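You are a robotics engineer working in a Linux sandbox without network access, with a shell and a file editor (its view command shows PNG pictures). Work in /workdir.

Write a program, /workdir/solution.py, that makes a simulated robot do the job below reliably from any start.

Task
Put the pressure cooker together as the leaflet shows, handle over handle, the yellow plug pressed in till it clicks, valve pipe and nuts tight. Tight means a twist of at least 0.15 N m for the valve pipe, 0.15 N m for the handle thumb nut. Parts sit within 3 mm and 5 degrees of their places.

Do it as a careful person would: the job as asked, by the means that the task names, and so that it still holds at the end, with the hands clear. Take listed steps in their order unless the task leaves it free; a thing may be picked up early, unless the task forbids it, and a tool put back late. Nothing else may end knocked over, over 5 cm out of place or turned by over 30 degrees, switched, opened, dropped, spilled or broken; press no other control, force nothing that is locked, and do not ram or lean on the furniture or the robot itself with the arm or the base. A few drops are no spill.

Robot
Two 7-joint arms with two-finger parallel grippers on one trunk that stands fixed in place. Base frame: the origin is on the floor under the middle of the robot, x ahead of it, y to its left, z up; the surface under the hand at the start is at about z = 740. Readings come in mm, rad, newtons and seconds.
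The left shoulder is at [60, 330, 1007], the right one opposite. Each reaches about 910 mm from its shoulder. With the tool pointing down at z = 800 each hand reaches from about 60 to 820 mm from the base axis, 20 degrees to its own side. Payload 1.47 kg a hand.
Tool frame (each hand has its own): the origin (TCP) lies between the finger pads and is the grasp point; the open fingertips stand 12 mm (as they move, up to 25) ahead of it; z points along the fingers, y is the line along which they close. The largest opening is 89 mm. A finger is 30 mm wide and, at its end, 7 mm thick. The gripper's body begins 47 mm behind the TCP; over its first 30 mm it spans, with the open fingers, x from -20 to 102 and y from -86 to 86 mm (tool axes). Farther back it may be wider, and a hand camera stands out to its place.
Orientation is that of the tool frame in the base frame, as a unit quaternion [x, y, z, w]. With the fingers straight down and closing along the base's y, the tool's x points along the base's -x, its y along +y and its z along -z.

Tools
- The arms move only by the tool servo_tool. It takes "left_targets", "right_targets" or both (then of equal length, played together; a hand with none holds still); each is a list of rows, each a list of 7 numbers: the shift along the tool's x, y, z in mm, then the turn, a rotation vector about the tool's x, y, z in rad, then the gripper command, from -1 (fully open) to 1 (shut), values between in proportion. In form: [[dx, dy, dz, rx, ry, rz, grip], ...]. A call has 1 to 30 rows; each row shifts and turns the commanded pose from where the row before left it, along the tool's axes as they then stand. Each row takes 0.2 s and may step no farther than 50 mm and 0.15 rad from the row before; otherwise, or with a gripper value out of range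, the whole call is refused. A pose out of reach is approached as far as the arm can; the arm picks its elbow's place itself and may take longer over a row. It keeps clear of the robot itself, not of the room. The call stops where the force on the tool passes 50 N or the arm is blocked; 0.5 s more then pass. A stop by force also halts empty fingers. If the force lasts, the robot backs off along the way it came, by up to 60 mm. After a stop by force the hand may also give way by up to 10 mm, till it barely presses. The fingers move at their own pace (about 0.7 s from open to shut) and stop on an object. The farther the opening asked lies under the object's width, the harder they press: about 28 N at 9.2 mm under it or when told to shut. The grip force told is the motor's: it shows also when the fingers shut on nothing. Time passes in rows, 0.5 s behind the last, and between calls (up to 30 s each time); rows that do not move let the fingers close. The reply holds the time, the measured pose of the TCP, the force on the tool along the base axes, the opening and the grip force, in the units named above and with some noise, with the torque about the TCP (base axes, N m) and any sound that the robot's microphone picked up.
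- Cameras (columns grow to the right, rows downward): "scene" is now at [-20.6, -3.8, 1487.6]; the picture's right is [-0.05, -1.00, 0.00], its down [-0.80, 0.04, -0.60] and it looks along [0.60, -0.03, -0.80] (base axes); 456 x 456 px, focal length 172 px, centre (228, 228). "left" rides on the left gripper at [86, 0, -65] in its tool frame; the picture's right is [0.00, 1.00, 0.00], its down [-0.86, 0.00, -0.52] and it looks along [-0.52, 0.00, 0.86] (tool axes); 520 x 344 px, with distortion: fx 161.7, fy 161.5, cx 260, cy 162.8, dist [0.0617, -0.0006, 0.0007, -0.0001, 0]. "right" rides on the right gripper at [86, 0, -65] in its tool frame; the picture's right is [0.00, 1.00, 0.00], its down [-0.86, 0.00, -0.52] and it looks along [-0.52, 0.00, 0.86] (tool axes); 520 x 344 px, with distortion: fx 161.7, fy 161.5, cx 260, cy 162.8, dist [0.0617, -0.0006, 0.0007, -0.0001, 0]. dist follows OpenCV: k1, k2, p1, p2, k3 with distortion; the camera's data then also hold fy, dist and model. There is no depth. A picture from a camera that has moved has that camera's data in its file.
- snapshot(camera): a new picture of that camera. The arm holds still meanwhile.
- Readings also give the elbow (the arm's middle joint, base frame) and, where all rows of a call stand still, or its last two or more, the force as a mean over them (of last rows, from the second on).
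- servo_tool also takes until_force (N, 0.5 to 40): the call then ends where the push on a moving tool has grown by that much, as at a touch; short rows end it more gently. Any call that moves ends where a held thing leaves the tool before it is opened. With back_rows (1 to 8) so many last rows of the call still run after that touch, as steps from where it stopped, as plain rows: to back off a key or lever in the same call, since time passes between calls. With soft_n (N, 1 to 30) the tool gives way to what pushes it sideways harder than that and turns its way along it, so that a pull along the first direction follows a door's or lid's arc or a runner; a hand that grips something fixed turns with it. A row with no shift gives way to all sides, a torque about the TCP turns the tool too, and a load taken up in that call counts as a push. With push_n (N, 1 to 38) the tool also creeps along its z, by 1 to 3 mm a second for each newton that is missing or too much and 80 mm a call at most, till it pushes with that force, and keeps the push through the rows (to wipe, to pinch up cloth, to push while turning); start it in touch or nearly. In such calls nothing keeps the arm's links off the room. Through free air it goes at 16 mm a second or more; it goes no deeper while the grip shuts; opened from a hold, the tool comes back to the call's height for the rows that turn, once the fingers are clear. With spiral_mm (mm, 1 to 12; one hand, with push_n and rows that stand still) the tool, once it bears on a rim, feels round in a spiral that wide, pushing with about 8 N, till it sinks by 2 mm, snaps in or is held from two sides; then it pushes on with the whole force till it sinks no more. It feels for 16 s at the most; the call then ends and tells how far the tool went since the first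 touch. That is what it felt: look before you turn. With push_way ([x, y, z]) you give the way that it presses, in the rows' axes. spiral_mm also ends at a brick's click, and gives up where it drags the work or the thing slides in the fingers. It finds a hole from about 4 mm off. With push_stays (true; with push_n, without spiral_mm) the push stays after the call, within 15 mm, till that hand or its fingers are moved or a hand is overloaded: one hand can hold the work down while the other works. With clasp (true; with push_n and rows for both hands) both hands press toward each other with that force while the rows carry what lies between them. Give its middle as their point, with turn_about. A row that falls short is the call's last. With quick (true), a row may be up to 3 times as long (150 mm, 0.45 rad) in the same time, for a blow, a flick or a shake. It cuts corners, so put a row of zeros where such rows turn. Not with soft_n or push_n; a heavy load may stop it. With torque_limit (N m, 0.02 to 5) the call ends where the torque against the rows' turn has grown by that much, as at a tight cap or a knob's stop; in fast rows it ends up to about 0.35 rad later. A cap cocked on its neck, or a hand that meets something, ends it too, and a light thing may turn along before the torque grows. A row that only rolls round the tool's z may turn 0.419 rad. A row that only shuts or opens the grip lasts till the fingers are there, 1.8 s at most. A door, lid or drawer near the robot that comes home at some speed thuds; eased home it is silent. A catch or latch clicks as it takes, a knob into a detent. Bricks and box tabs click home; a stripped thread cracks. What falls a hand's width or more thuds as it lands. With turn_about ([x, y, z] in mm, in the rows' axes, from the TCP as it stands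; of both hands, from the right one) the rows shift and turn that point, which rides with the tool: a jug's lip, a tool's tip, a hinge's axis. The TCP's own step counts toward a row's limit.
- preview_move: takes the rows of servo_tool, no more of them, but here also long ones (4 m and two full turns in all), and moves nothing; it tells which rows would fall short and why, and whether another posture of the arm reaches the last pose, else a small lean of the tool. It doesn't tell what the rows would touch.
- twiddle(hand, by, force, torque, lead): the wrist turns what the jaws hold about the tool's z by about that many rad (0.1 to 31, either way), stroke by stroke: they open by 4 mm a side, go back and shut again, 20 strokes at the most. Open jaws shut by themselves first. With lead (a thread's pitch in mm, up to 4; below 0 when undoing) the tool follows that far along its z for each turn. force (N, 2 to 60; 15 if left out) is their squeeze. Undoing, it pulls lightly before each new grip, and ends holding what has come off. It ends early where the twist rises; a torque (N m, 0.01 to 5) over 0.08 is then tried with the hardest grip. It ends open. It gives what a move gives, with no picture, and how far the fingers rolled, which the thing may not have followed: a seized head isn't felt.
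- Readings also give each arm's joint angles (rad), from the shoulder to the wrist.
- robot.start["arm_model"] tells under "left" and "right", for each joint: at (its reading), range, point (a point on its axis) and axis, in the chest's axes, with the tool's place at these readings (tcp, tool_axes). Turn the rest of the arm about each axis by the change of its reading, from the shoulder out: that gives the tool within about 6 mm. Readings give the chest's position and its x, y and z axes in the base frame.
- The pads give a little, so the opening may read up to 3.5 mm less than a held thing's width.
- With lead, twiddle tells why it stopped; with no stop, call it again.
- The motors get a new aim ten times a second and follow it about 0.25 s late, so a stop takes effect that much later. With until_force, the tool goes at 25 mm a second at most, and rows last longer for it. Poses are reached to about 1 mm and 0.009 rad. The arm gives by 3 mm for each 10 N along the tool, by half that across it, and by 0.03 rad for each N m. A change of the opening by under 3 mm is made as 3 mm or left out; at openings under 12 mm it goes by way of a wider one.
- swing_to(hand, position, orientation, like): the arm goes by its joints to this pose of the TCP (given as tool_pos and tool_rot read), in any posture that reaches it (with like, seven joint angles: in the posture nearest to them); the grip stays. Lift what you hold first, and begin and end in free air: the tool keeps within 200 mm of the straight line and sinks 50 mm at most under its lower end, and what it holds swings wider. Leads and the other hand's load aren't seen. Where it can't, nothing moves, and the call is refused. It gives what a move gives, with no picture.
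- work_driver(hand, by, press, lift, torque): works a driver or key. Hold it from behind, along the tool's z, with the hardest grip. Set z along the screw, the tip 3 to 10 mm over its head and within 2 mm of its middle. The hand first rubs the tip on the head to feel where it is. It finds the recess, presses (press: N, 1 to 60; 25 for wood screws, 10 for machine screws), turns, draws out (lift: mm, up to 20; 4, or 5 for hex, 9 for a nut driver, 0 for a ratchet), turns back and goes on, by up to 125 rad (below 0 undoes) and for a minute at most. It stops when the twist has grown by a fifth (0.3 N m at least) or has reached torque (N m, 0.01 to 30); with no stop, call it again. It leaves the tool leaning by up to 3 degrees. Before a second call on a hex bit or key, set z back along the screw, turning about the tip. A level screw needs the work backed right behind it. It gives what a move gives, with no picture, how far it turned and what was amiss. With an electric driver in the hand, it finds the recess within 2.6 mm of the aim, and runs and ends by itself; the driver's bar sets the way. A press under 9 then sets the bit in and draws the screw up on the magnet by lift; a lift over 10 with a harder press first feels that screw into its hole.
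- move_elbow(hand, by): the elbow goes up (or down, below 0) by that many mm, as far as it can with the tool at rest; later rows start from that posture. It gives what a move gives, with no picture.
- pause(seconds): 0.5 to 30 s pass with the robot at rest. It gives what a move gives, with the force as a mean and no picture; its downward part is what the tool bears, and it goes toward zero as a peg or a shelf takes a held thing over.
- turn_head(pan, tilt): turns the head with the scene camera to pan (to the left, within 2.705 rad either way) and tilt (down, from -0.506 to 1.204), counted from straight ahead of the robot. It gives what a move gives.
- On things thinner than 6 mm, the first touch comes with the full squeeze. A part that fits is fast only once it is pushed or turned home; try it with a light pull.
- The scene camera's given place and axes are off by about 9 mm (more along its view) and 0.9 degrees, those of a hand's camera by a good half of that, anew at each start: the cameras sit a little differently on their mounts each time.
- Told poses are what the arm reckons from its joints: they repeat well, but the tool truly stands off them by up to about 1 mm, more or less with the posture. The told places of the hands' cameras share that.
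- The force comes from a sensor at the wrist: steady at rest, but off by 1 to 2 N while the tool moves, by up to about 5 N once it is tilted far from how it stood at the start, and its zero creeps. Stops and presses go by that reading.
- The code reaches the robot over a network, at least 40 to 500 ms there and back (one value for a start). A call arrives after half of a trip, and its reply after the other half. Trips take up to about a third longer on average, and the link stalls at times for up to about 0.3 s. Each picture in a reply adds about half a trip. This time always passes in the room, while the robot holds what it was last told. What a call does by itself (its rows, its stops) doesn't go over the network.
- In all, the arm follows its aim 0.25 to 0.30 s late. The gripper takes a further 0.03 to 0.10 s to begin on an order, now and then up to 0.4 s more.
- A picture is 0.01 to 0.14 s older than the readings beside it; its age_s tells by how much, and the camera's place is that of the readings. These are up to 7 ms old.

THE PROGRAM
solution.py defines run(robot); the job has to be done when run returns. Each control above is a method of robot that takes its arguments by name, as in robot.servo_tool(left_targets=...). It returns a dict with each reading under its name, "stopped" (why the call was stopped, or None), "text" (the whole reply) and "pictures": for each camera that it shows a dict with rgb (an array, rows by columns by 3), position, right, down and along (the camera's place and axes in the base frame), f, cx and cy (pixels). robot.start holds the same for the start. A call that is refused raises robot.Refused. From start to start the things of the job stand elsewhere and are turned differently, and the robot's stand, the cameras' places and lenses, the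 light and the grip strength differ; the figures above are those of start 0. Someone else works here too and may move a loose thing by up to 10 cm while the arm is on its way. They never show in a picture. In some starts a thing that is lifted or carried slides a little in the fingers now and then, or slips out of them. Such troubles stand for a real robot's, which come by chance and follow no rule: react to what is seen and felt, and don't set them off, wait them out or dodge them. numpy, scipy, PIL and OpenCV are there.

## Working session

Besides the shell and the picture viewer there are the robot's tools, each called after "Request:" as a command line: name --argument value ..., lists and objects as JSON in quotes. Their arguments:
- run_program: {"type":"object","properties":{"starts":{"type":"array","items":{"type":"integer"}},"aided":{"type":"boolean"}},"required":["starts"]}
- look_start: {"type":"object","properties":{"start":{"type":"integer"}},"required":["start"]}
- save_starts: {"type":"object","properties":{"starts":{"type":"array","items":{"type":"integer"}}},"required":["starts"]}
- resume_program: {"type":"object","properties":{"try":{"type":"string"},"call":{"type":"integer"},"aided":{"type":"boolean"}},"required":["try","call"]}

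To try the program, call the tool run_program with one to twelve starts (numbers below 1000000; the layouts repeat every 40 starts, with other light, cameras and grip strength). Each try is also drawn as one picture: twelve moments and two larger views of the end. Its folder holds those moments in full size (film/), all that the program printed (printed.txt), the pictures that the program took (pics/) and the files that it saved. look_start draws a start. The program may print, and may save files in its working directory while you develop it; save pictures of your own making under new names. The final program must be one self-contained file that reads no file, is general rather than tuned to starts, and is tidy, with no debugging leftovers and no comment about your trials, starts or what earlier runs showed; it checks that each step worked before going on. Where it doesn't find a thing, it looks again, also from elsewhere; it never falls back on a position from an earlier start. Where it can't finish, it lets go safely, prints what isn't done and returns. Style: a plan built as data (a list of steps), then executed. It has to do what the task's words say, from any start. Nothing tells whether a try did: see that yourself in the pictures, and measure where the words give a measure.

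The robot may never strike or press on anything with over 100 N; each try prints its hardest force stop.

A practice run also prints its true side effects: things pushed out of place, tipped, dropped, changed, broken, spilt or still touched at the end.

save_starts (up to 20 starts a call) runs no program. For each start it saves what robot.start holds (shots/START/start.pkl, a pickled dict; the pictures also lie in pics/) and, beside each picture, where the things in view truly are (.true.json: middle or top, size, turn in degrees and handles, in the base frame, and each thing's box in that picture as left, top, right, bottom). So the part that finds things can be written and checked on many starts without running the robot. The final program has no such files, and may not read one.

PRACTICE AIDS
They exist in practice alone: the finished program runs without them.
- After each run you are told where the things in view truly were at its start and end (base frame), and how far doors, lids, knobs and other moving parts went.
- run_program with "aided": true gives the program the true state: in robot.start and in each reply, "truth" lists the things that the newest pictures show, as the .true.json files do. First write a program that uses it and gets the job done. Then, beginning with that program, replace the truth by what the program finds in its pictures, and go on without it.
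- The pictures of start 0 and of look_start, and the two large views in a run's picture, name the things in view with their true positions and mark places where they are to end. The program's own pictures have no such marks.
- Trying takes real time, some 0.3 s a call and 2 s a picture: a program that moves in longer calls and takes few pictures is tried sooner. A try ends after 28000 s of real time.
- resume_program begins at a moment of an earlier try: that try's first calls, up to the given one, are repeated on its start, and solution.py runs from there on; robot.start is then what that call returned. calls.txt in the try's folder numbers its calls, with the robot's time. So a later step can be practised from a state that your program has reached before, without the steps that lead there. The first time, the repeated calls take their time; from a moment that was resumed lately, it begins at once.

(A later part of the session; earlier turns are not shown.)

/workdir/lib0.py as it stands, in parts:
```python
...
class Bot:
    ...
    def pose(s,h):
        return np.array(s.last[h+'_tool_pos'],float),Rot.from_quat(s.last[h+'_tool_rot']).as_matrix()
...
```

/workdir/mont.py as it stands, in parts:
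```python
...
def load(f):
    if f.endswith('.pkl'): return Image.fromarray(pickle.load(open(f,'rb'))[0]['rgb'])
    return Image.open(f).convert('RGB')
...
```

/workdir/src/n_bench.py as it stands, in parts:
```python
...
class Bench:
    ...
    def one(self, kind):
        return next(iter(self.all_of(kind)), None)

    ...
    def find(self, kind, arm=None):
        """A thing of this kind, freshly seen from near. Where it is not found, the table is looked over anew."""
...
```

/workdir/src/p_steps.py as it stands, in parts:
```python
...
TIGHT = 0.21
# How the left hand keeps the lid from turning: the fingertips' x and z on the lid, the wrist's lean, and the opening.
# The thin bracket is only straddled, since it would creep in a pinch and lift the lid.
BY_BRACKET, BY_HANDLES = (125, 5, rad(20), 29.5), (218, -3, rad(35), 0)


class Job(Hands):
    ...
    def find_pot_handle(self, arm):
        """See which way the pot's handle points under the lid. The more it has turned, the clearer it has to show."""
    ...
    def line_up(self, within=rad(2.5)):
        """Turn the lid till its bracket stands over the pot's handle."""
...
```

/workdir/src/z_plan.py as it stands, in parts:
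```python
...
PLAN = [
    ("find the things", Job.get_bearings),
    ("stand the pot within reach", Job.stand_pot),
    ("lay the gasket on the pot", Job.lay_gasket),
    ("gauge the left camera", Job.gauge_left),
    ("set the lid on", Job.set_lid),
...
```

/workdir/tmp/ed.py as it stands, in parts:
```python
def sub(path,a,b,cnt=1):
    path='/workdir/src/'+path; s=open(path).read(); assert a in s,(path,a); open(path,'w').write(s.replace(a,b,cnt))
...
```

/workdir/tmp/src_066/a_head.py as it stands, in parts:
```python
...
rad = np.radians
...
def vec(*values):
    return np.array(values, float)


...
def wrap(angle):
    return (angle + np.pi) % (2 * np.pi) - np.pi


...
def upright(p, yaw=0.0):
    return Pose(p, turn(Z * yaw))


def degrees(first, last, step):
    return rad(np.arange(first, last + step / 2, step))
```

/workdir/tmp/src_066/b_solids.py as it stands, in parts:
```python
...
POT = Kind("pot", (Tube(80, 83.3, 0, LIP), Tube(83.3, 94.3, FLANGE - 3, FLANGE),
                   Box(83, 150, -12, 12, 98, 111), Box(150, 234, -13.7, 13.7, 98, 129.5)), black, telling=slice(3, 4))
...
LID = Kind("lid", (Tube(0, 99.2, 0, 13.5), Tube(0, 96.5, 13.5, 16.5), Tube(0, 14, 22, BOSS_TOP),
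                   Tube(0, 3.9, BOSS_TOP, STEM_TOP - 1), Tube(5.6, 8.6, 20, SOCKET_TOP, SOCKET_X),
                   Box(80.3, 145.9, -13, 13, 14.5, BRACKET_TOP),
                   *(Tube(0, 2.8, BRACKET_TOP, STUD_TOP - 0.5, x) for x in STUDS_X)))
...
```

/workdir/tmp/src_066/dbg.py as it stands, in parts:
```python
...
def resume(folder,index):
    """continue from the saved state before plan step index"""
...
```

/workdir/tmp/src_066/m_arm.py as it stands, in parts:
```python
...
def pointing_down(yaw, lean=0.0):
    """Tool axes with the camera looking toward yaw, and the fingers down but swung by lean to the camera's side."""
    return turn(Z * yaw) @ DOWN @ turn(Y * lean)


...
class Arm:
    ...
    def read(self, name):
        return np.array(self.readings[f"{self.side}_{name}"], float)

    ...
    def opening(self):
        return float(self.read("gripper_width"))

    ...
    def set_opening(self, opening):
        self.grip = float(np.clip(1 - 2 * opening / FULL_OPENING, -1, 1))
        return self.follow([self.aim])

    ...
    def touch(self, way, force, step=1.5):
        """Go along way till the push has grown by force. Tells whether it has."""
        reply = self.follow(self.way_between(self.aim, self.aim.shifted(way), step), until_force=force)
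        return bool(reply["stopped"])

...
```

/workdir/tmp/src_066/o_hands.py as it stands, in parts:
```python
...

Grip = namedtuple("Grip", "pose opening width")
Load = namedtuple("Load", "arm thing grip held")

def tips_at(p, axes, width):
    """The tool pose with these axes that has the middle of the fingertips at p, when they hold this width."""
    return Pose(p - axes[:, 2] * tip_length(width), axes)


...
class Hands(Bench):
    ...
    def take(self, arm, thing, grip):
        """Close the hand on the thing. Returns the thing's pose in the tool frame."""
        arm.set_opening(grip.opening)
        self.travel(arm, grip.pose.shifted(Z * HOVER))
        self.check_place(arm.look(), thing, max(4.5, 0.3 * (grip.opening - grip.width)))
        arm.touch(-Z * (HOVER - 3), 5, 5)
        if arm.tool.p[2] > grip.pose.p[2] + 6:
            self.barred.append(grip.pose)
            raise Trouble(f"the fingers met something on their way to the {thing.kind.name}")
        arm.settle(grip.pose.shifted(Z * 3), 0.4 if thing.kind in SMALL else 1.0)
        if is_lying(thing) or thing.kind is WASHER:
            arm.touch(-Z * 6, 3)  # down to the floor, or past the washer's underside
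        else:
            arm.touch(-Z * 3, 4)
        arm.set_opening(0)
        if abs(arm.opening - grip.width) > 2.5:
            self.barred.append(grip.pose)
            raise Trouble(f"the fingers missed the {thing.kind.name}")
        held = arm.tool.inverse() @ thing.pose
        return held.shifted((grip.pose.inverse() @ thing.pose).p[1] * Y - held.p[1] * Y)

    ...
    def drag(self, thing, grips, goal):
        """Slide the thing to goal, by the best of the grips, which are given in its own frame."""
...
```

View /workdir/tmp/m.png

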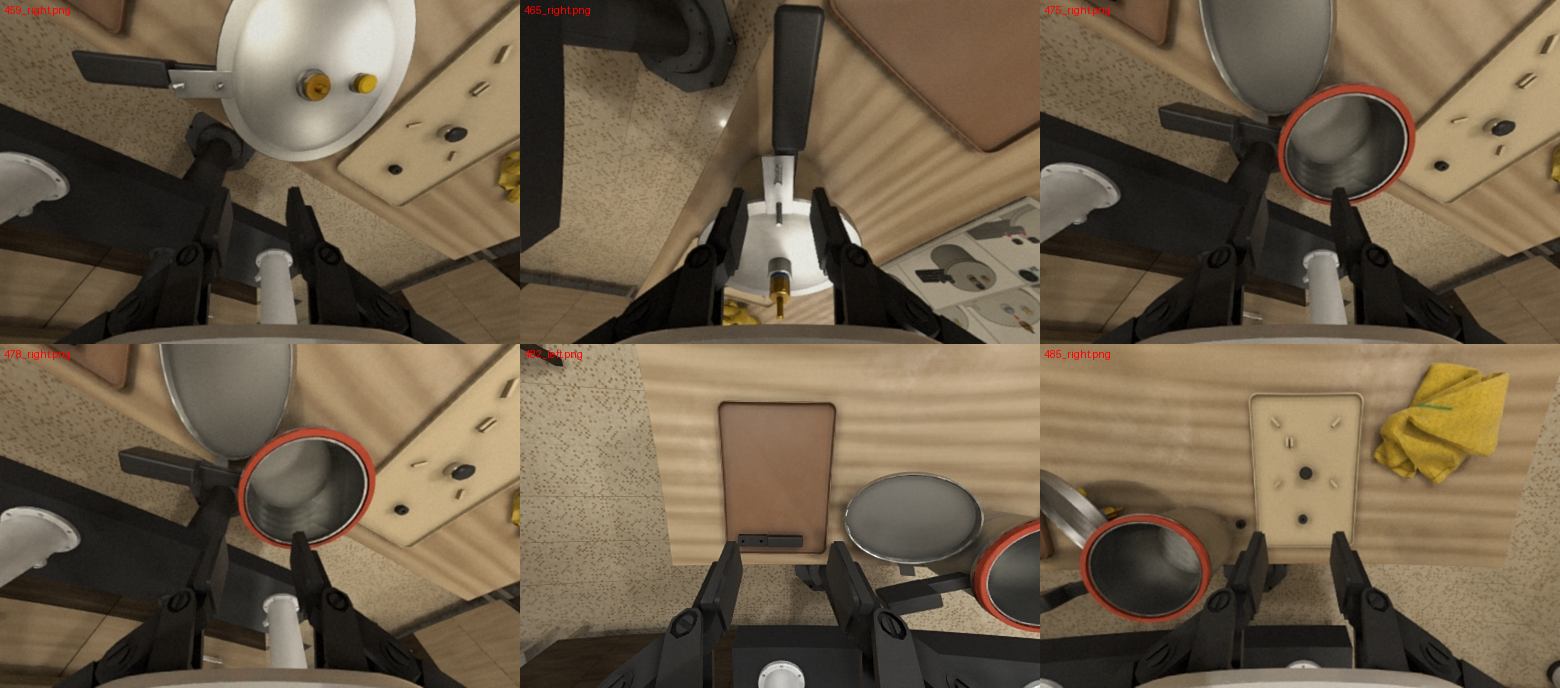

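```bash
cd /workdir; cp solution.py tmp/solution_070.py; rm -rf tmp/src_070; cp -r src tmp/src_070; cat src/m_arm.py; cat build.sh; cat > solution.py <<'E'
def run(robot):
    print(robot.start["text"])
    robot.snapshot(camera="right")
    robot.snapshot(camera="scene")
    print(robot.pause(seconds=1)["text"])
    robot.snapshot(camera="right")
E
```

```text
# ---------------------------------------------------------------- arms

DOWN = np.diag([-1.0, 1.0, -1.0])
STIFFNESS = 1.5
SHOULDERS = {"left": vec(60, 330, 1007), "right": vec(60, -330, 1007)}


class Trouble(Exception):
    """A step did not go as it should."""


def pointing_down(yaw, lean=0.0):
    """Tool axes with the camera looking toward yaw, and the fingers down but swung by lean to the camera's side."""
    return turn(Z * yaw) @ DOWN @ turn(Y * lean)


def camera_at(eye, yaw, lean=0.0):
    """The tool pose that puts the camera at eye."""
    axes = pointing_down(yaw, lean)
    return Pose(eye - axes @ CAMERAS["right"].p, axes)


class Arm:
    """One arm: its readings, the pose last commanded, and moves in base coordinates."""

    def __init__(self, robot, readings, side):
        self.robot, self.readings, self.side = robot, readings, side
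        self.shoulder, self.sense = SHOULDERS[side], 1 if side == "right" else -1
        self.aim, self.grip = self.tool, -1.0
        self.mount, self.clicks = np.zeros(6), 0

    def read(self, name):
        return np.array(self.readings[f"{self.side}_{name}"], float)

    @property
    def tool(self):
        return Pose(self.read("tool_pos"), Rotation.from_quat(self.read("tool_rot")).as_matrix())

    @property
    def opening(self):
        return float(self.read("gripper_width"))

    def call(self, name, **options):
        """Use one of the robot's controls, and keep the readings of its reply."""
        try:
            reply = getattr(self.robot, name)(**options)
        except self.robot.Refused as refusal:
            raise Trouble(f"the robot refused: {refusal}")
        self.readings.update(reply)
        self.clicks += "snap" in str(reply.get("heard"))
        return reply

    def bearing(self, p):
        return heading(p - self.shoulder)

    def roll(self, pose):
        """The last joint's angle at this pose, from the middle of its range, with the elbow up."""
        return wrap(self.bearing(pose.p) - heading(pose.R[:, 1]) - np.pi / 2)

    def slack(self, pose):
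        """How far the arm is from being stretched out at this pose."""
        axis = pose.R[:, 2]
        wrist = pose.p - 247 * axis - self.shoulder
        return 648 - norm(wrist - 76 * unit(wrist - axis * (wrist @ axis)))

    def within_reach(self, pose):
        """The pose, drawn in toward the shoulder if the arm would be stretched out there."""
        inward = -toward(self.bearing(pose.p))
        poses = [pose.shifted(inward * by) for by in range(0, 200, 5)]
        return next((near for near in poses if self.slack(near) > 5), pose)

    def is_at(self, pose):
        off = pose.inverse() @ self.tool
        return norm(off.p) < 5 and norm(rotvec(off.R)) < 0.06

    def is_plain(self):
        """Whether the elbow is up and the wrist is bent the usual way."""
        joints = self.read("joint angles")
        return max(abs(self.sense * joints[0] - self.bearing(self.tool.p)), abs(joints[4])) < 1.5 and joints[5] > 0

    def way_between(self, start, goal, step):
        """Poses along the straight way to goal, rolling the way that the last joint allows."""
        normal = np.cross(start.R[:, 2], goal.R[:, 2])
        swing = unit(normal) * np.arctan2(norm(normal), start.R[:, 2] @ goal.R[:, 2])
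        twist = heading((start.R.T @ turn(-swing) @ goal.R)[:, 0])
        plain = start.R[2, 2] < -0.85 and self.is_plain()
        joint = self.sense * self.read("joint angles")[6] if plain else self.roll(start)
        wanted = self.roll(goal) - joint - wrap(self.bearing(goal.p) - self.bearing(start.p))
        twist = wanted + wrap(twist - wanted)
        count = int(np.ceil(max(norm(goal.p - start.p) / step, np.hypot(norm(swing), twist) / 0.14, 1)))
        return [Pose(start.p + s * (goal.p - start.p), turn(s * swing) @ start.R @ turn(Z * s * twist))
                for s in np.arange(1, count + 1) / count]

    def follow(self, poses, **options):
        """Go through the poses, one row each. Returns the last reply."""
        for first in range(0, len(poses), 30):
            rows = []
            for pose in poses[first:first + 30]:
                change, self.aim = self.aim.inverse() @ pose, pose
                rows.append([float(v) for v in (*change.p, *rotvec(change.R), self.grip)])
            reply = self.call("servo_tool", **{f"{self.side}_targets": rows}, **options)
            if reply["stopped"] or not (options or self.is_at(self.aim)):
                self.aim = self.tool
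                break
            off = self.aim.inverse() @ self.tool
            self.aim = self.tool if options else self.aim.nudged(0.25 * np.r_[off.p, rotvec(off.R)])
        return reply

    def approach(self, *goals, step=45.0):
        """Go through free air by way of the goals, as far as the arm reaches."""
        poses = [self.aim]
        for goal in goals:
            poses += self.way_between(poses[-1], goal, step)
        stopped = self.follow(poses[1:])["stopped"]
        if stopped:
            raise Trouble(f"the {self.side} arm did not get through: {stopped}")

    def move(self, *goals, step=45.0):
        self.approach(*goals, step=step)
        if not self.is_at(goals[-1]):
            raise Trouble(f"the {self.side} arm fell short")

    def swing(self, goal):
        """Go to goal by the joints, into the plain posture with the elbow up. Tells whether there was a way."""
        like = vec(self.sense * self.bearing(goal.p), 0, 0, 1.9, 0, 1.3, self.sense * self.roll(goal))
        self.approach(self.aim.shifted(Z * 60))
        try:
            self.call("swing_to", hand=self.side, position=self.within_reach(goal.shifted(Z * 60)).p.tolist(),
                      orientation=Rotation.from_matrix(goal.R).as_quat().tolist(), like=like.tolist())
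        except Trouble:
            return False
        self.aim = self.tool
        self.approach(goal)
        return True

    def set_opening(self, opening):
        self.grip = float(np.clip(1 - 2 * opening / FULL_OPENING, -1, 1))
        return self.follow([self.aim])

    def settle(self, goal, within=0.4):
        """Go to goal, and correct a few times for what the arm stays off it sideways."""
        self.move(goal)
        for _ in range(4):
            off = (goal.p - self.tool.p) * (1, 1, 0)
            if norm(off) < within:
                break
            self.follow([self.aim.shifted(0.8 * off)])

    def touch(self, way, force, step=1.5):
        """Go along way till the push has grown by force. Tells whether it has."""
        reply = self.follow(self.way_between(self.aim, self.aim.shifted(way), step), until_force=force)
        return bool(reply["stopped"])

    def spin(self, angle, step, **options):
        """Roll about the tool's z, by step in each row."""
        angles = np.linspace(0, angle, int(np.ceil(abs(angle) / step)) + 1)[1:]
        return self.follow([self.aim @ upright(np.zeros(3), angle) for angle in angles], **options)

    def creep(self, angle):
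        """Roll by one small step. Returns the torque on the tool about the vertical."""
        self.spin(angle, angle)
        return self.read("wrist_torque")[2]

    def ease(self):
        """Take off the push that a pressing call has left."""
        for _ in range(4):
            push = self.read("force")[2]
            if push < 1.5:
                break
            self.follow([self.aim.shifted(Z * push / STIFFNESS)])
        self.aim = self.tool

    def rest(self):
        """Let the arm come to rest."""
        self.call("pause", seconds=0.5)

    def twist(self):
        """The torque on the tool about the vertical, as a mean of a few readings."""
        torques = []
        for _ in range(3):
            self.rest()
            torques.append(self.read("wrist_torque")[2])
        return float(np.mean(torques))

    def look(self):
        """A view from the hand, once it has come to rest."""
        self.rest()
        picture = self.robot.snapshot(camera=self.side)["pictures"][self.side]
        return View(picture, self.mount, self.side, self.opening)
#!/bin/bash
# usage: build.sh [test file]
cd /workdir; cat src/[a-z]_*.py > solution.py; if [ -n "$1" ]; then cat src/dbg.py "$1" >> solution.py; fi; python3 -m py_compile solution.py
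```

Request:
resume_program --try "070_start152" --call 424

```text
start 152: the program ran to its end; ended at 643 s after 4 calls; force stops 0; side effects: cooker lid is still touched; picture: runs/071_start152/film.png
truly, at the start (base frame, mm): small pressure cooker pot middle [622.0, -53.0, 805.0], turned -3.0 degrees; lid gasket middle [665.0, -335.0, 756.0], turned -90.0 degrees; small pressure cooker lid middle [653.0, 365.0, 767.0], turned 109.0 degrees; valve washer middle [690.0, -300.0, 753.0], turned -90.0 degrees; valve weight middle [625.0, -335.0, 757.0], turned -90.0 degrees; lid handle middle [469.0, 356.0, 753.0], turned -90.0 degrees; safety plug middle [517.0, -289.0, 752.0], turned 8.0 degrees; valve pipe middle [685.0, -370.0, 759.0], turned -90.0 degrees; handle thumb nut middle [509.0, -184.0, 748.0], turned -2.0 degrees; handle thumb nut middle [521.0, -329.0, 752.0], turned 119.0 degrees; beige tray middle [615.0, -335.0, 746.0], turned -90.0 degrees
truly, at the end (base frame, mm): small pressure cooker pot middle [444.0, -6.0, 805.0], turned 107.0 degrees; lid gasket middle [464.0, -74.0, 861.0], turned -101.0 degrees; small pressure cooker lid middle [531.0, 7.0, 903.0], turned 120.0 degrees; valve washer middle [555.0, -7.0, 906.0], turned -67.0 degrees; valve weight middle [625.0, -335.0, 757.0], turned -90.0 degrees; lid handle middle [469.0, 356.0, 753.0], turned -90.0 degrees; safety plug middle [575.0, -53.0, 906.0], turned -94.0 degrees; valve pipe middle [569.0, 2.0, 910.0], turned 45.0 degrees; handle thumb nut middle [509.0, -184.0, 748.0], turned -2.0 degrees; handle thumb nut middle [521.0, -329.0, 752.0], turned 119.0 degrees; brown tray middle [600.0, 341.0, 746.0], turned -91.0 degrees
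t: 641.3
left_tool_pos: [400.7, 448.5, 1020.6]
left_tool_rot: [1.0, -0.001, -0.001, 0.0]
left_force: [0.2, -0.3, 0.9]
left_wrist_torque: [0.06, 0.03, 0.01]
left_gripper_width: 59.9
left_grip_force: 0.1
left_joint angles: [-0.789, -0.433, 0.382, 2.274, 0.162, 1.278, -0.489]
left_elbow: [18.0, 259.8, 1292.9]
right_tool_pos: [478.1, 85.2, 886.3]
right_tool_rot: [0.495, 0.869, 0.003, -0.006]
right_force: [-0.9, 0.4, -3.4]
right_wrist_torque: [0.25, 0.1, -0.01]
right_gripper_width: 6.7
right_grip_force: 26.2
right_joint angles: [0.464, 0.499, 0.38, 1.644, -0.194, 1.033, -1.204]
right_elbow: [214.9, -231.0, 1241.1]
right joints allow a turn about the tool's z of: [4.538, -2.269]
chest position: [0.1, 0.1, 1007.0]
chest axes: [[1.0, 0.0, -0.0001], [0.0, 1.0, 0.0], [0.0001, 0.0, 1.0]]
head pan, tilt: [0.073, 0.834]
t: 643.0
left_tool_pos: [400.8, 448.5, 1020.6]
left_tool_rot: [1.0, -0.001, -0.001, 0.0]
left_force: [0.3, -0.2, 0.8]
left_mean force: [0.29, -0.22, 0.89]
left_wrist_torque: [0.05, 0.04, 0.01]
left_gripper_width: 59.9
left_grip_force: 0.1
left_joint angles: [-0.789, -0.433, 0.382, 2.274, 0.162, 1.278, -0.489]
left_elbow: [18.0, 259.8, 1292.9]
right_tool_pos: [478.6, 85.5, 886.8]
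right_tool_rot: [0.495, 0.869, 0.004, -0.006]
right_force: [-0.5, 0.9, -3.4]
right_mean force: [-0.62, 0.9, -3.37]
right_wrist_torque: [0.2, 0.12, 0.01]
right_gripper_width: 6.7
right_grip_force: 26.3
right_joint angles: [0.466, 0.499, 0.38, 1.641, -0.192, 1.037, -1.204]
right_elbow: [215.1, -230.1, 1241.1]
chest position: [0.1, 0.1, 1007.0]
chest axes: [[1.0, 0.0, -0.0001], [0.0, 1.0, 0.0], [0.0001, 0.0, 1.0]]
head pan, tilt: [0.073, 0.834]
```

```bash
cd /workdir; ls runs/071_start152/pics | tail -8; python3 - <<'E'
from PIL import Image
import glob
fs=sorted(glob.glob('runs/071_start152/pics/*.png'))[-3:]
im=Image.new('RGB',(1040+600,688))
im.paste(Image.open(fs[0]).resize((1040,688)),(0,0))
im.paste(Image.open(fs[1]).crop((160,160,310,310)).resize((600,600),Image.BICUBIC),(1040,0))
im.save('tmp/m.png')
E
grep -n "LID = " -A14 src/b_solids.py; grep -n "def tip_length" -A6 src/*.py; grep -n "BRACKET_TOP\|STUDS_X" src/a_head.py src/b_solids.py
```

```text
472_right.json
472_right.png
473_scene.json
473_scene.png
475_right.json
475_right.png
211:LID = Kind("lid", (Tube(0, 99.2, 0, 13.5), Tube(0, 96.5, 13.5, 16.5), Tube(0, 14, 22, BOSS_TOP),
212-                   Tube(0, 3.9, BOSS_TOP, STEM_TOP - 1), Tube(5.6, 8.6, 20, SOCKET_TOP, SOCKET_X),
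213-                   Box(80.3, 145.9, -13, 13, 14.5, BRACKET_TOP),
214-                   *(Tube(0, 2.8, BRACKET_TOP, STUD_TOP - 0.5, x) for x in STUDS_X)))
215-HANDLE = Kind("handle", (Box(82.3, 150, -13.8, 13.8, 0, TAB_TOP), Box(150, 234, -13, 13, 0, 17),
216-                         *(Tube(3.55, 3.6, TAB_TOP - 0.01, TAB_TOP, x) for x in STUDS_X)), black, telling=slice(1))
217-PLUG = Kind("plug", (Tube(0, 4.7, 0, 8), Tube(0, 7.9, 8, 19.5)), yellow, 10.0)
218-WASHER = Kind("washer", (Tube(4.3, 10.9, 0, 3),), blue)
219-PIPE = Kind("valve pipe", (Tube(0, 10.9, 0, 13.7), Tube(0, 3.3, 13.7, 29.3)), yellow, 4.0)
220-WEIGHT = Kind("weight", (Tube(0, 13.9, 0, 16), Tube(0, 13.8, 16, 24.5)), black, 10.0, slice(1, None))
221-NUT = Kind("nut", (Tube(0, 6.8, 0, 5), Tube(3, 10.5, 5, 16)), black, 8.0)
222-SMALL = (PLUG, WASHER, PIPE, WEIGHT, NUT)
223-
224-
225-@dataclass(eq=False)
src/b_solids.py:116:def tip_length(opening):
src/b_solids.py-117-    """How far the fingertips stand ahead of the TCP at this opening."""
src/b_solids.py-118-    return float(np.interp(opening, [0, 11, 22, 36, 53, 71, 89], [24.5, 25.0, 24.9, 24.2, 22.1, 18.1, 12.0]))
src/b_solids.py-119-
src/b_solids.py-120-
src/b_solids.py-121-def hand_solids(opening, margin=0.0):
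src/b_solids.py-122-    """Boxes round the gripper's body and each finger's pad, carrier and links, in the tool frame."""
src/b_solids.py:141:BRACKET_TOP, STUD_TOP, STUDS_X = 17.0, 42.0, (94.0, 136.0)
src/b_solids.py:213:                   Box(80.3, 145.9, -13, 13, 14.5, BRACKET_TOP),
src/b_solids.py:214:                   *(Tube(0, 2.8, BRACKET_TOP, STUD_TOP - 0.5, x) for x in STUDS_X)))
src/b_solids.py:216:                         *(Tube(3.55, 3.6, TAB_TOP - 0.01, TAB_TOP, x) for x in STUDS_X)), black, telling=slice(1))
```

View /workdir/tmp/m.png

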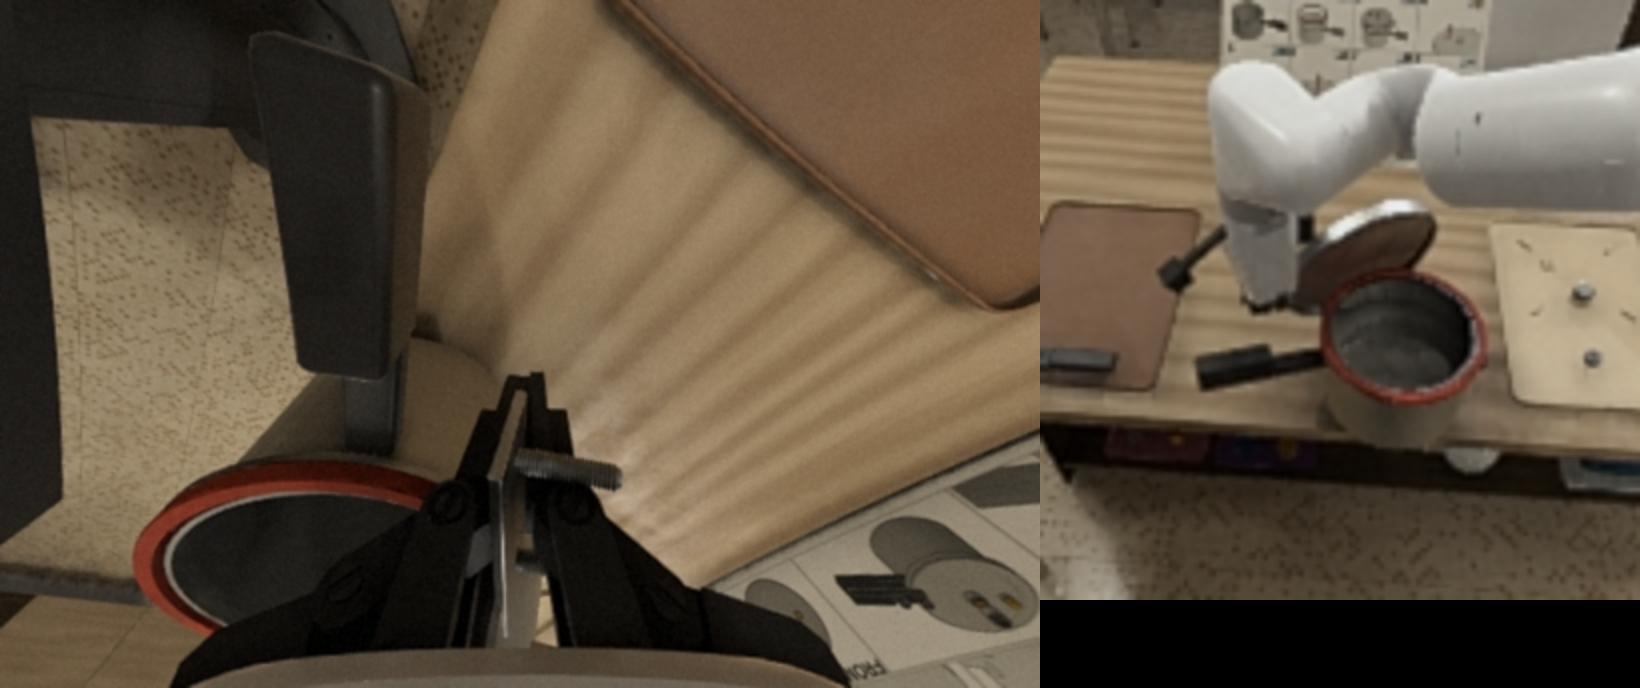

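```bash
cd /workdir; cat tmp/ed.py; cat src/dbg.py; cat tmp/x0.py; ls runs/068_start20 runs/068_start87 runs/069_start20 | head -80; grep -n "Grip(" src/*.py | cut -c1-160
```

```text
def sub(path,a,b,cnt=1):
    path='/workdir/src/'+path; s=open(path).read(); assert a in s,(path,a); open(path,'w').write(s.replace(a,b,cnt))
def between(path,a,b,new):
    path='/workdir/src/'+path; s=open(path).read(); i=s.index(a); j=s.index(b,i) if b else len(s); open(path,'w').write(s[:i]+new+s[j:])
B,C,D,E,A,N,H,P,ZP='b_solids.py c_view.py d_ring.py e_find.py m_arm.py n_bench.py o_hands.py p_steps.py z_plan.py'.split()


# ======================================================= development only
import os, pickle, re, time, functools, traceback
np.set_printoptions(precision=1,suppress=True,linewidth=200)
SHORT={'small pressure cooker pot':'pot','lid gasket':'gasket','small pressure cooker lid':'lid','valve washer':'washer','valve weight':'weight','lid handle':'handle','safety plug':'plug','valve pipe':'pipe','handle thumb nut':'nut'}
LOG=open('log.txt','w'); STATE={'n':0,'job':None,'depth':0,'truth':[]}
def log(*a):
    j=STATE['job']; t=j.arms['left'].readings.get('t',0) if j else 0
    print(f"{t:6.1f}"+' '*(1+STATE['depth']),*a,file=LOG,flush=True)
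def pp(P): return f"{P.p.round(1).tolist()} y{np.degrees(P.yaw):.1f} t{np.degrees(P.tilt):.0f}"
def show(v):
    if isinstance(v,Pose): return pp(v)
    if isinstance(v,Arm): return v.side
    if isinstance(v,Thing): return v.kind.name+' '+pp(v.pose)
    if isinstance(v,Kind): return v.name
    if isinstance(v,View): return f"#{getattr(v,'n','?')}"
    if type(v).__name__=='Seat': return 'seat '+v.kind.name
    if isinstance(v,list) and len(v)>1: return '[..]'
    if isinstance(v,(tuple,list)): return '('+', '.join(map(show,v))+')'
    if isinstance(v,(float,np.floating)): return f"{v:.2f}"
    if isinstance(v,dict): return 'reply'
    return str(v)
def trace(cls,*names):
    for name in names:
        if not hasattr(cls,name): continue
        def make(f,name):
            @functools.wraps(f)
            def g(self,*a,**k):
                log('>',name,*map(show,a)); STATE['depth']+=1
                try: r=f(self,*a,**k)
                except Exception as e:
                    STATE['depth']-=1; log('!',name,repr(e)); raise
                STATE['depth']-=1
                if r is not None: log('<',name,show(r))
                return r
            return g
        setattr(cls,name,make(getattr(cls,name),name))
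def _look(self):
    self.call('pause',seconds=0.5); r=self.robot.snapshot(camera=self.side); p=dict(r['pictures'][self.side]); STATE['n']+=1; n=STATE['n']
    p.update(opening=self.opening,tool=(self.tool.p,self.tool.R),mount=self.mount,side=self.side)
    j=STATE['job']; p['things']=[(t.kind.name,t.pose.p,t.pose.R,[tuple(s) for s in t.mounted]) for t in j.things]; p['fitted']=[k.name for k in j.fitted]
    p['load']=j.load and (j.load.thing.kind.name,j.load.held.p,j.load.held.R); p['joints']=self.read('joint angles')
    p['where']=[f.name for f in traceback.extract_stack() if f.name not in('g','_look','run','_run')][-4:]
    pickle.dump((p,r.get('truth')),open(f'v{n:03d}.pkl','wb')); STATE['truth']=r.get('truth') or []
    v=View(p,self.mount,self.side,self.opening); v.n=n
    near=[f"{SHORT[t['name']]}{[int(c) for c in t['centre']]}y{t['yaw']:.0f}t{t['tilt']:.0f}" for t in STATE['truth'] if t['name'] in SHORT and norm(vec(*t['centre'])-self.tool.p)<120]
    log(f'look #{n}',self.side,pp(self.tool),'w',self.opening,'|',' '.join(near).replace(', ',','))
    return v
Arm.look=_look
_call=Arm.call
def _logged(self,name,**o):
    r=_call(self,name,**o); opts={k:v for k,v in o.items() if 'targets' not in k} if name!='swing_to' else 'swung'
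    if name!='pause' and (opts or any(f.name=='tighten' for f in traceback.extract_stack()[-8:]) and self.grip>.9 or r['stopped'] or r.get('heard') or STATE.get('grip')!=(self.side,self.grip)):
        log('.',self.side,opts,self.tool.p,'F',self.read('force'),'Tz',self.read('wrist_torque')[2],'w',self.opening,(r['stopped'] or '')[:70],('HEARD '+str(r['heard'])) if r.get('heard') else '')
    STATE['grip']=(self.side,self.grip)
    return r
Arm.call=_logged
_fit=fit
def fit(*a,**k):
    r=_fit(*a,**k)
    if traceback.extract_stack(limit=2)[0].name not in('spot_handle','<listcomp>','rated','spot_tilt','note_slide'): log('fit',pp(r[0]),f'share {r[1]:.2f}')
    return r
_fit_ring=fit_ring
def fit_ring(*a,**k):
    r=_fit_ring(*a,**k); log('fit_ring',pp(r[0]),f'{np.degrees(r[0].tilt):.1f}',f'misfit {r[1]:.2f}'); return r
_small=small_parts
def small_parts(*a,**k):
    r=_small(*a,**k); log('small',' '.join(f"{t.kind.name}{t.middle.round(1).tolist()}t{np.degrees(t.pose.tilt):.0f}" for t in r)); return r
_identify=identify
def identify(*a):
    r=_identify(*a); log('identify',show(r),r.middle); return r
_coverage=coverage
def coverage(*a,**k):
    r=_coverage(*a,**k)
    if a[1] is not POT: log(f'coverage {r:.2f}')
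    return r
trace(Job,'survey','find','gauge','take','make_room','insert','sight','recover','feel_top','tighten','run_down','hold_handles','nudge_gasket','line_up','drag','lay_down','bears','lid_is_askew','mend_lid','back_off','is_upturned','hand_over')
trace(Arm,'swing')
_spot_turn=spot_turn
def spot_turn(*a,**k):
    r=_spot_turn(*a,**k); log(f'spot_turn {np.degrees(r[0].yaw):.0f} score {r[1]:.2f}'); return r
_init=Job.__init__
def _job(self,robot): _init(self,robot); STATE['job']=self
Job.__init__=_job
ALL_SEATS=[PLUG_SEAT,WASHER_SEAT,PIPE_SEAT,WEIGHT_SEAT,HANDLE_SEAT,*NUT_SEATS,RIM_SEAT]
def _step(name,f):
    def g(job,*a):
        log('=====',name); STATE['depth']=0
        pickle.dump(dict(things=[(t.kind.name,t.pose.p,t.pose.R,[tuple(s) for s in t.mounted]) for t in job.things],fitted=[k.name for k in job.fitted],mounts={s:a.mount for s,a in job.arms.items()},begun=[ALL_SEATS.index(s) for s in job.begun],t=job.arms['left'].readings.get('t',0)),open((lambda f: f+'.again'*os.path.exists(f))(f"state_{[s[0] for s in PLAN].index(name)+STATE.get('first',0)}.pkl"),'wb'))
        try: return f(job,*a)
        except Exception as e:
            log('!!!!!',name,repr(e)); raise
    return g
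PLAN[:]=[(s[0],_step(s[0],s[1]),*s[2:]) for s in PLAN]
def resume(folder,index):
    """continue from the saved state before plan step index"""
    st=pickle.load(open(f'/workdir/runs/{folder}/state_{index}.pkl','rb')); del PLAN[:index]; STATE['first']=index
    kinds={k.name:k for k in (*TRAYS,RESTS,LEAFLET,POT,GASKET,LID,HANDLE,*SMALL)}
    def _job(self,robot):
        if 'left_tool_pos' not in robot.start: robot.start.update(robot.pause(seconds=.5))
        _init(self,robot); STATE['job']=self
        self.things=[Thing(kinds[n],Pose(p,R),tuple((Tube if len(s)==5 else Box)(*s) for s in m)) for n,p,R,m in st['things']]
        self.fitted=[kinds[n] for n in st['fitted']]; self.begun={ALL_SEATS[i] for i in st['begun']}
        if LID in self.fitted: self.begun.add(RIM_SEAT); self.lid_home=next(Pose(p,R) for n,p,R,m in pickle.load(open(f'/workdir/runs/{folder}/state_4.pkl','rb'))['things'] if n=='lid')
        for s,a in self.arms.items(): a.mount=st['mounts'][s]; a.grip=float(np.clip(1-2*a.opening/88.8,-1,1))
    Job.__init__=_job

runs/068_start20:
calls.txt
film
film.png
log.txt
pics
printed.txt
solution.py
state_0.pkl
state_1.pkl
state_10.pkl
state_11.pkl
state_12.pkl
state_12.pkl.again
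state_18.pkl
state_2.pkl
state_2.pkl.again
state_3.pkl
state_4.pkl
state_5.pkl
state_6.pkl
state_7.pkl
state_8.pkl
state_9.pkl
v001.pkl
v002.pkl
v003.pkl
v004.pkl
v005.pkl
v006.pkl
v007.pkl
v008.pkl
v009.pkl
v010.pkl
v011.pkl
v012.pkl
v013.pkl
v014.pkl
v015.pkl
v016.pkl
v017.pkl
v018.pkl
v019.pkl
v020.pkl
v021.pkl
v022.pkl
v023.pkl
v024.pkl
v025.pkl
v026.pkl
v027.pkl
v028.pkl
v029.pkl
v030.pkl
v031.pkl
v032.pkl
v033.pkl
v034.pkl
v035.pkl
v036.pkl
v037.pkl
v038.pkl
v039.pkl
v040.pkl
v041.pkl
v042.pkl
v043.pkl
v044.pkl
v045.pkl
v046.pkl
v047.pkl
v048.pkl
v049.pkl
v050.pkl
v051.pkl
v052.pkl
v053.pkl
v054.pkl
v055.pkl
v056.pkl
src/o_hands.py:33:    return [Grip(pose, kind.width + room, kind.width) for pose in poses for room in (16, 9)]
src/o_hands.py:60:            grips.append(Grip(tips_at(tips, axes, width), width + 10, width))
src/p_steps.py:58:        grips = [Grip(Pose((185, 0, 128), pointing_down(yaw)), WIDEST_GRIP, 27.5) for yaw in (0, np.pi)]
src/p_steps.py:59:        grips += [Grip(upright(np.zeros(3), at) @ Pose((87, 0, 127), pointing_down(yaw)), 50, 14.3)
src/p_steps.py:83:            grips = [Grip(gasket.pose @ upright(Z * z, at) @ tips_at(X * 89.6, pointing_down(yaw), 8.3), 30, 8.3)
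src/p_steps.py:100:        grips = [Grip(lid.pose @ tips_at(Z * 23, pointing_down(yaw), 27.9), 56, 27.9) for yaw in degrees(0, 345, 15)]
src/p_steps.py:177:        grips = [Grip(tips_at(vec(122, 0, 10), pointing_down(yaw), 26), 46, 26) for yaw in (0, np.pi)]
src/p_steps.py:384:        grips = [Grip(handle.pose @ tips_at(vec(x, 0, z), pointing_down(yaw), 27), 46, 27)
src/p_steps.py:419:            grips = [Grip(handle.pose @ tips_at(vec(x, 0, z), pointing_down(yaw), 27.5), 46, 27.5)
```

```bash
cd /workdir; python3 - <<'E'
exec(open('tmp/ed.py').read())
sub(H,'''Grip = namedtuple("Grip", "pose opening width")
''','''Grip = namedtuple("Grip", "pose opening width loose", defaults=(False,))  # a loose grip closes only to its width
''')
sub(H,'''            arm.touch(-Z * 3, 4)
        arm.set_opening(0)
''','''            arm.touch(-Z * 3, 4)
        arm.set_opening(grip.width if grip.loose else 0)
''')
sub(P,'''# How the left hand keeps the lid from turning: the fingertips' x and z on the lid, the wrist's lean, and the opening.
# The thin bracket is only straddled, since it would creep in a pinch and lift the lid.
BY_BRACKET, BY_HANDLES = (125, 5, rad(20), 29.5), (218, -3, rad(35), 0)
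''','''# The lid's thin bracket would tip over in a pinch, so it is only straddled. The lid then lags behind the hand.
STRADDLE, LID_LAG = 29.5, rad(1.0)
# How the left hand keeps the lid from turning: the fingertips' x and z on the lid, the wrist's lean, and the opening.
BY_BRACKET, BY_HANDLES = (125, 5, rad(20), STRADDLE), (218, -3, rad(35), 0)
''')
sub(P,'''        grips = [Grip(tips_at(vec(122, 0, 10), pointing_down(yaw), 26), 46, 26) for yaw in (0, np.pi)]
        for _ in range(4):
            lid = self.find(LID, arm)
            yaw = self.find_pot_handle(arm)
            if abs(wrap(yaw - lid.pose.yaw)) < within:
                return
            self.drag(lid, grips, upright(lid.pose.p, yaw))
''','''        grips = [Grip(tips_at(vec(122, 0, 10), pointing_down(yaw), STRADDLE), 46, STRADDLE, True) for yaw in (0, np.pi)]
        for _ in range(4):
            lid = self.find(LID, arm)
            off = wrap(self.find_pot_handle(arm) - lid.pose.yaw)
            if abs(off) < within:
                return
            self.drag(lid, grips, upright(lid.pose.p, lid.pose.yaw + off + np.sign(off) * LID_LAG))
''')
E
grep -n "=====" runs/068_start87/log.txt; python3 - <<'E'
import pickle
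for i in (5,11,14,17):
    try: print(i,pickle.load(open(f'/workdir/runs/068_start87/state_{i}.pkl','rb'))['t'])
    except Exception as e: print(e)
E
ls -d runs/06[0-9]_* | tr '\n' ' '
```

```text
1:   0.0  ===== find the things
24:  44.9  ===== stand the pot within reach
45:  78.1  ===== lay the gasket on the pot
80: 142.1  ===== gauge the left camera
103: 177.1  ===== set the lid on
128: 223.9  ===== turn the lid's bracket over the pot's handle
137: 232.8  ===== set the plug in its socket
174: 283.3  ===== set the plug in its socket
235: 376.0  ===== press the plug home
248: 393.6  ===== put the washer on
285: 441.7  ===== screw the valve pipe tight
396: 670.1  ===== see that the lid still sits true
406: 691.6  ===== turn the lid back over the pot's handle
415: 702.1  ===== put the weight on
452: 746.6  ===== put the lid handle on
505: 852.6  ===== screw the inner thumb nut tight
610:1113.1  ===== screw the outer thumb nut tight
711:1360.7  ===== see that the weight is still on
720:1364.0  ===== see that handle stands over handle
728:1367.6  ===== take the hands away
5 223.9
11 691.6
14 852.6
17 1364.0
runs/060_start87 runs/061_start97 runs/062_start115 runs/062_start116 runs/062_start13 runs/062_start20 runs/062_start24 runs/062_start37 runs/062_start87 runs/062_start91 runs/063_start20 runs/064_start120 runs/064_start121 runs/064_start122 runs/064_start123 runs/064_start124 runs/064_start125 runs/064_start126 runs/064_start127 runs/064_start128 runs/064_start129 runs/064_start130 runs/064_start131 runs/066_start131 runs/066_start132 runs/066_start133 runs/066_start134 runs/066_start135 runs/066_start136 runs/066_start137 runs/066_start138 runs/066_start139 runs/066_start140 runs/066_start141 runs/066_start142 runs/067_start8 runs/068_start116 runs/068_start132 runs/068_start138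 runs/068_start141 runs/068_start20 runs/068_start87 runs/069_start20 
```

```bash
cd /workdir; grep -n " 691.6 s\| 1364.0 s" runs/068_start87/calls.txt; cat > tmp/x_st.py <<'E'
resume('068_start87',11)
def stress(job):
    grips = [Grip(tips_at(vec(122, 0, 10), pointing_down(yaw), STRADDLE), 46, STRADDLE, True) for yaw in (0, np.pi)]
    def truth():
        t={x['name']:x for x in STATE['truth']}
        p,l=t.get('small pressure cooker pot'),t.get('small pressure cooker lid')
        return p and l and f"pot {p['yaw']:.1f} lid {l['yaw']:.1f} tilt {l['tilt']:.1f} {l['centre']}"
    for a in (6,-6,12,-12,4,-4,25,-25,8,-8):
        lid=job.find(LID,job.arms['right'])
        job.drag(lid,grips,upright(lid.pose.p,lid.pose.yaw+rad(a)))
        job.find(LID,job.arms['right']); b=truth(); t0=job.arms['left'].readings['t']
        job.line_up()
        print(a,'|',b,'->',truth(),'seen off',round(np.degrees(job.one(POT).pose.yaw-job.one(LID).pose.yaw),1),'s',round(job.arms['left'].readings['t']-t0))
PLAN[:]=[("stress",stress),PLAN[-1]]
E
./build.sh tmp/x_st.py
```

```text
452:452 691.6 s pause
453:453 691.6 s snapshot
881:881 1364.0 s pause
882:882 1364.0 s snapshot
```

Request:
resume_program --try "068_start87" --call 453 --aided true

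```text
start 87: the program ran to its end; ended at 1120 s after 333 calls; force stops 0; side effects: none; picture: runs/072_start87/film.png
truly, at the start (base frame, mm): small pressure cooker pot middle [674.0, -9.0, 805.0], turned -15.0 degrees; lid gasket middle [715.0, -335.0, 756.0], turned -90.0 degrees; small pressure cooker lid middle [694.0, 282.0, 767.0], turned 179.0 degrees; valve washer middle [740.0, -300.0, 753.0], turned -90.0 degrees; valve weight middle [675.0, -335.0, 757.0], turned -90.0 degrees; lid handle middle [542.0, 284.0, 753.0], turned -91.0 degrees; safety plug middle [561.0, -358.0, 752.0], turned -177.0 degrees; valve pipe middle [825.0, -194.0, 751.0], turned -154.0 degrees; handle thumb nut middle [534.0, -183.0, 748.0], turned 26.0 degrees; handle thumb nut middle [560.0, -395.0, 752.0], turned -90.0 degrees
truly, at the end (base frame, mm): small pressure cooker pot middle [520.0, 41.0, 805.0], turned 121.0 degrees; small pressure cooker lid middle [543.0, -1.0, 877.0], turned 120.0 degrees; valve washer middle [555.0, -21.0, 890.0], turned -91.0 degrees; valve weight middle [675.0, -335.0, 757.0], turned -90.0 degrees; lid handle middle [542.0, 284.0, 753.0], turned -91.0 degrees; safety plug middle [579.0, -65.0, 884.0], turned -126.0 degrees; valve pipe middle [555.0, -21.0, 907.0], turned -119.0 degrees; handle thumb nut middle [534.0, -183.0, 748.0], turned 26.0 degrees; handle thumb nut middle [560.0, -395.0, 752.0], turned -90.0 degrees; beige tray middle [665.0, -335.0, 746.0], turned -90.0 degrees; brown tray middle [667.0, 283.0, 746.0], turned -91.0 degrees
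6 | pot 121.0 lid 124.0 tilt 0.0 [543.0, -3.0, 877.0] -> pot 121.0 lid 121.0 tilt 0.0 [547.0, -1.0, 877.0] seen off 0.3 s 22
-6 | pot 121.0 lid 117.0 tilt 0.0 [549.0, 0.0, 877.0] -> pot 121.0 lid 120.0 tilt 0.0 [545.0, -2.0, 877.0] seen off 0.9 s 24
12 | pot 121.0 lid 131.0 tilt 0.0 [541.0, -4.0, 877.0] -> pot 121.0 lid 122.0 tilt 0.0 [548.0, 0.0, 877.0] seen off -0.0 s 23
-12 | pot 121.0 lid 110.0 tilt 0.0 [551.0, 2.0, 877.0] -> pot 121.0 lid 120.0 tilt 0.0 [544.0, -2.0, 877.0] seen off 0.8 s 23
4 | pot 121.0 lid 122.0 tilt 0.0 [543.0, -2.0, 877.0] -> pot 121.0 lid 122.0 tilt 0.0 [543.0, -2.0, 877.0] seen off -2.1 s 2
-4 | pot 121.0 lid 120.0 tilt 0.0 [545.0, -1.0, 877.0] -> pot 121.0 lid 120.0 tilt 0.0 [545.0, -1.0, 877.0] seen off 0.8 s 2
25 | pot 121.0 lid 143.0 tilt 0.0 [538.0, -8.0, 877.0] -> pot 121.0 lid 122.0 tilt 0.0 [547.0, 0.0, 877.0] seen off 0.0 s 25
-25 | pot 121.0 lid 98.0 tilt 0.0 [555.0, 3.0, 877.0] -> pot 121.0 lid 120.0 tilt 0.0 [543.0, -1.0, 877.0] seen off 0.2 s 25
8 | pot 121.0 lid 127.0 tilt 0.0 [541.0, -2.0, 877.0] -> pot 121.0 lid 122.0 tilt 0.0 [546.0, 1.0, 877.0] seen off -0.6 s 22
-8 | pot 121.0 lid 115.0 tilt 0.0 [548.0, 2.0, 877.0] -> pot 121.0 lid 120.0 tilt 0.0 [543.0, -1.0, 877.0] seen off 0.7 s 24
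The pressure cooker is put together.
```

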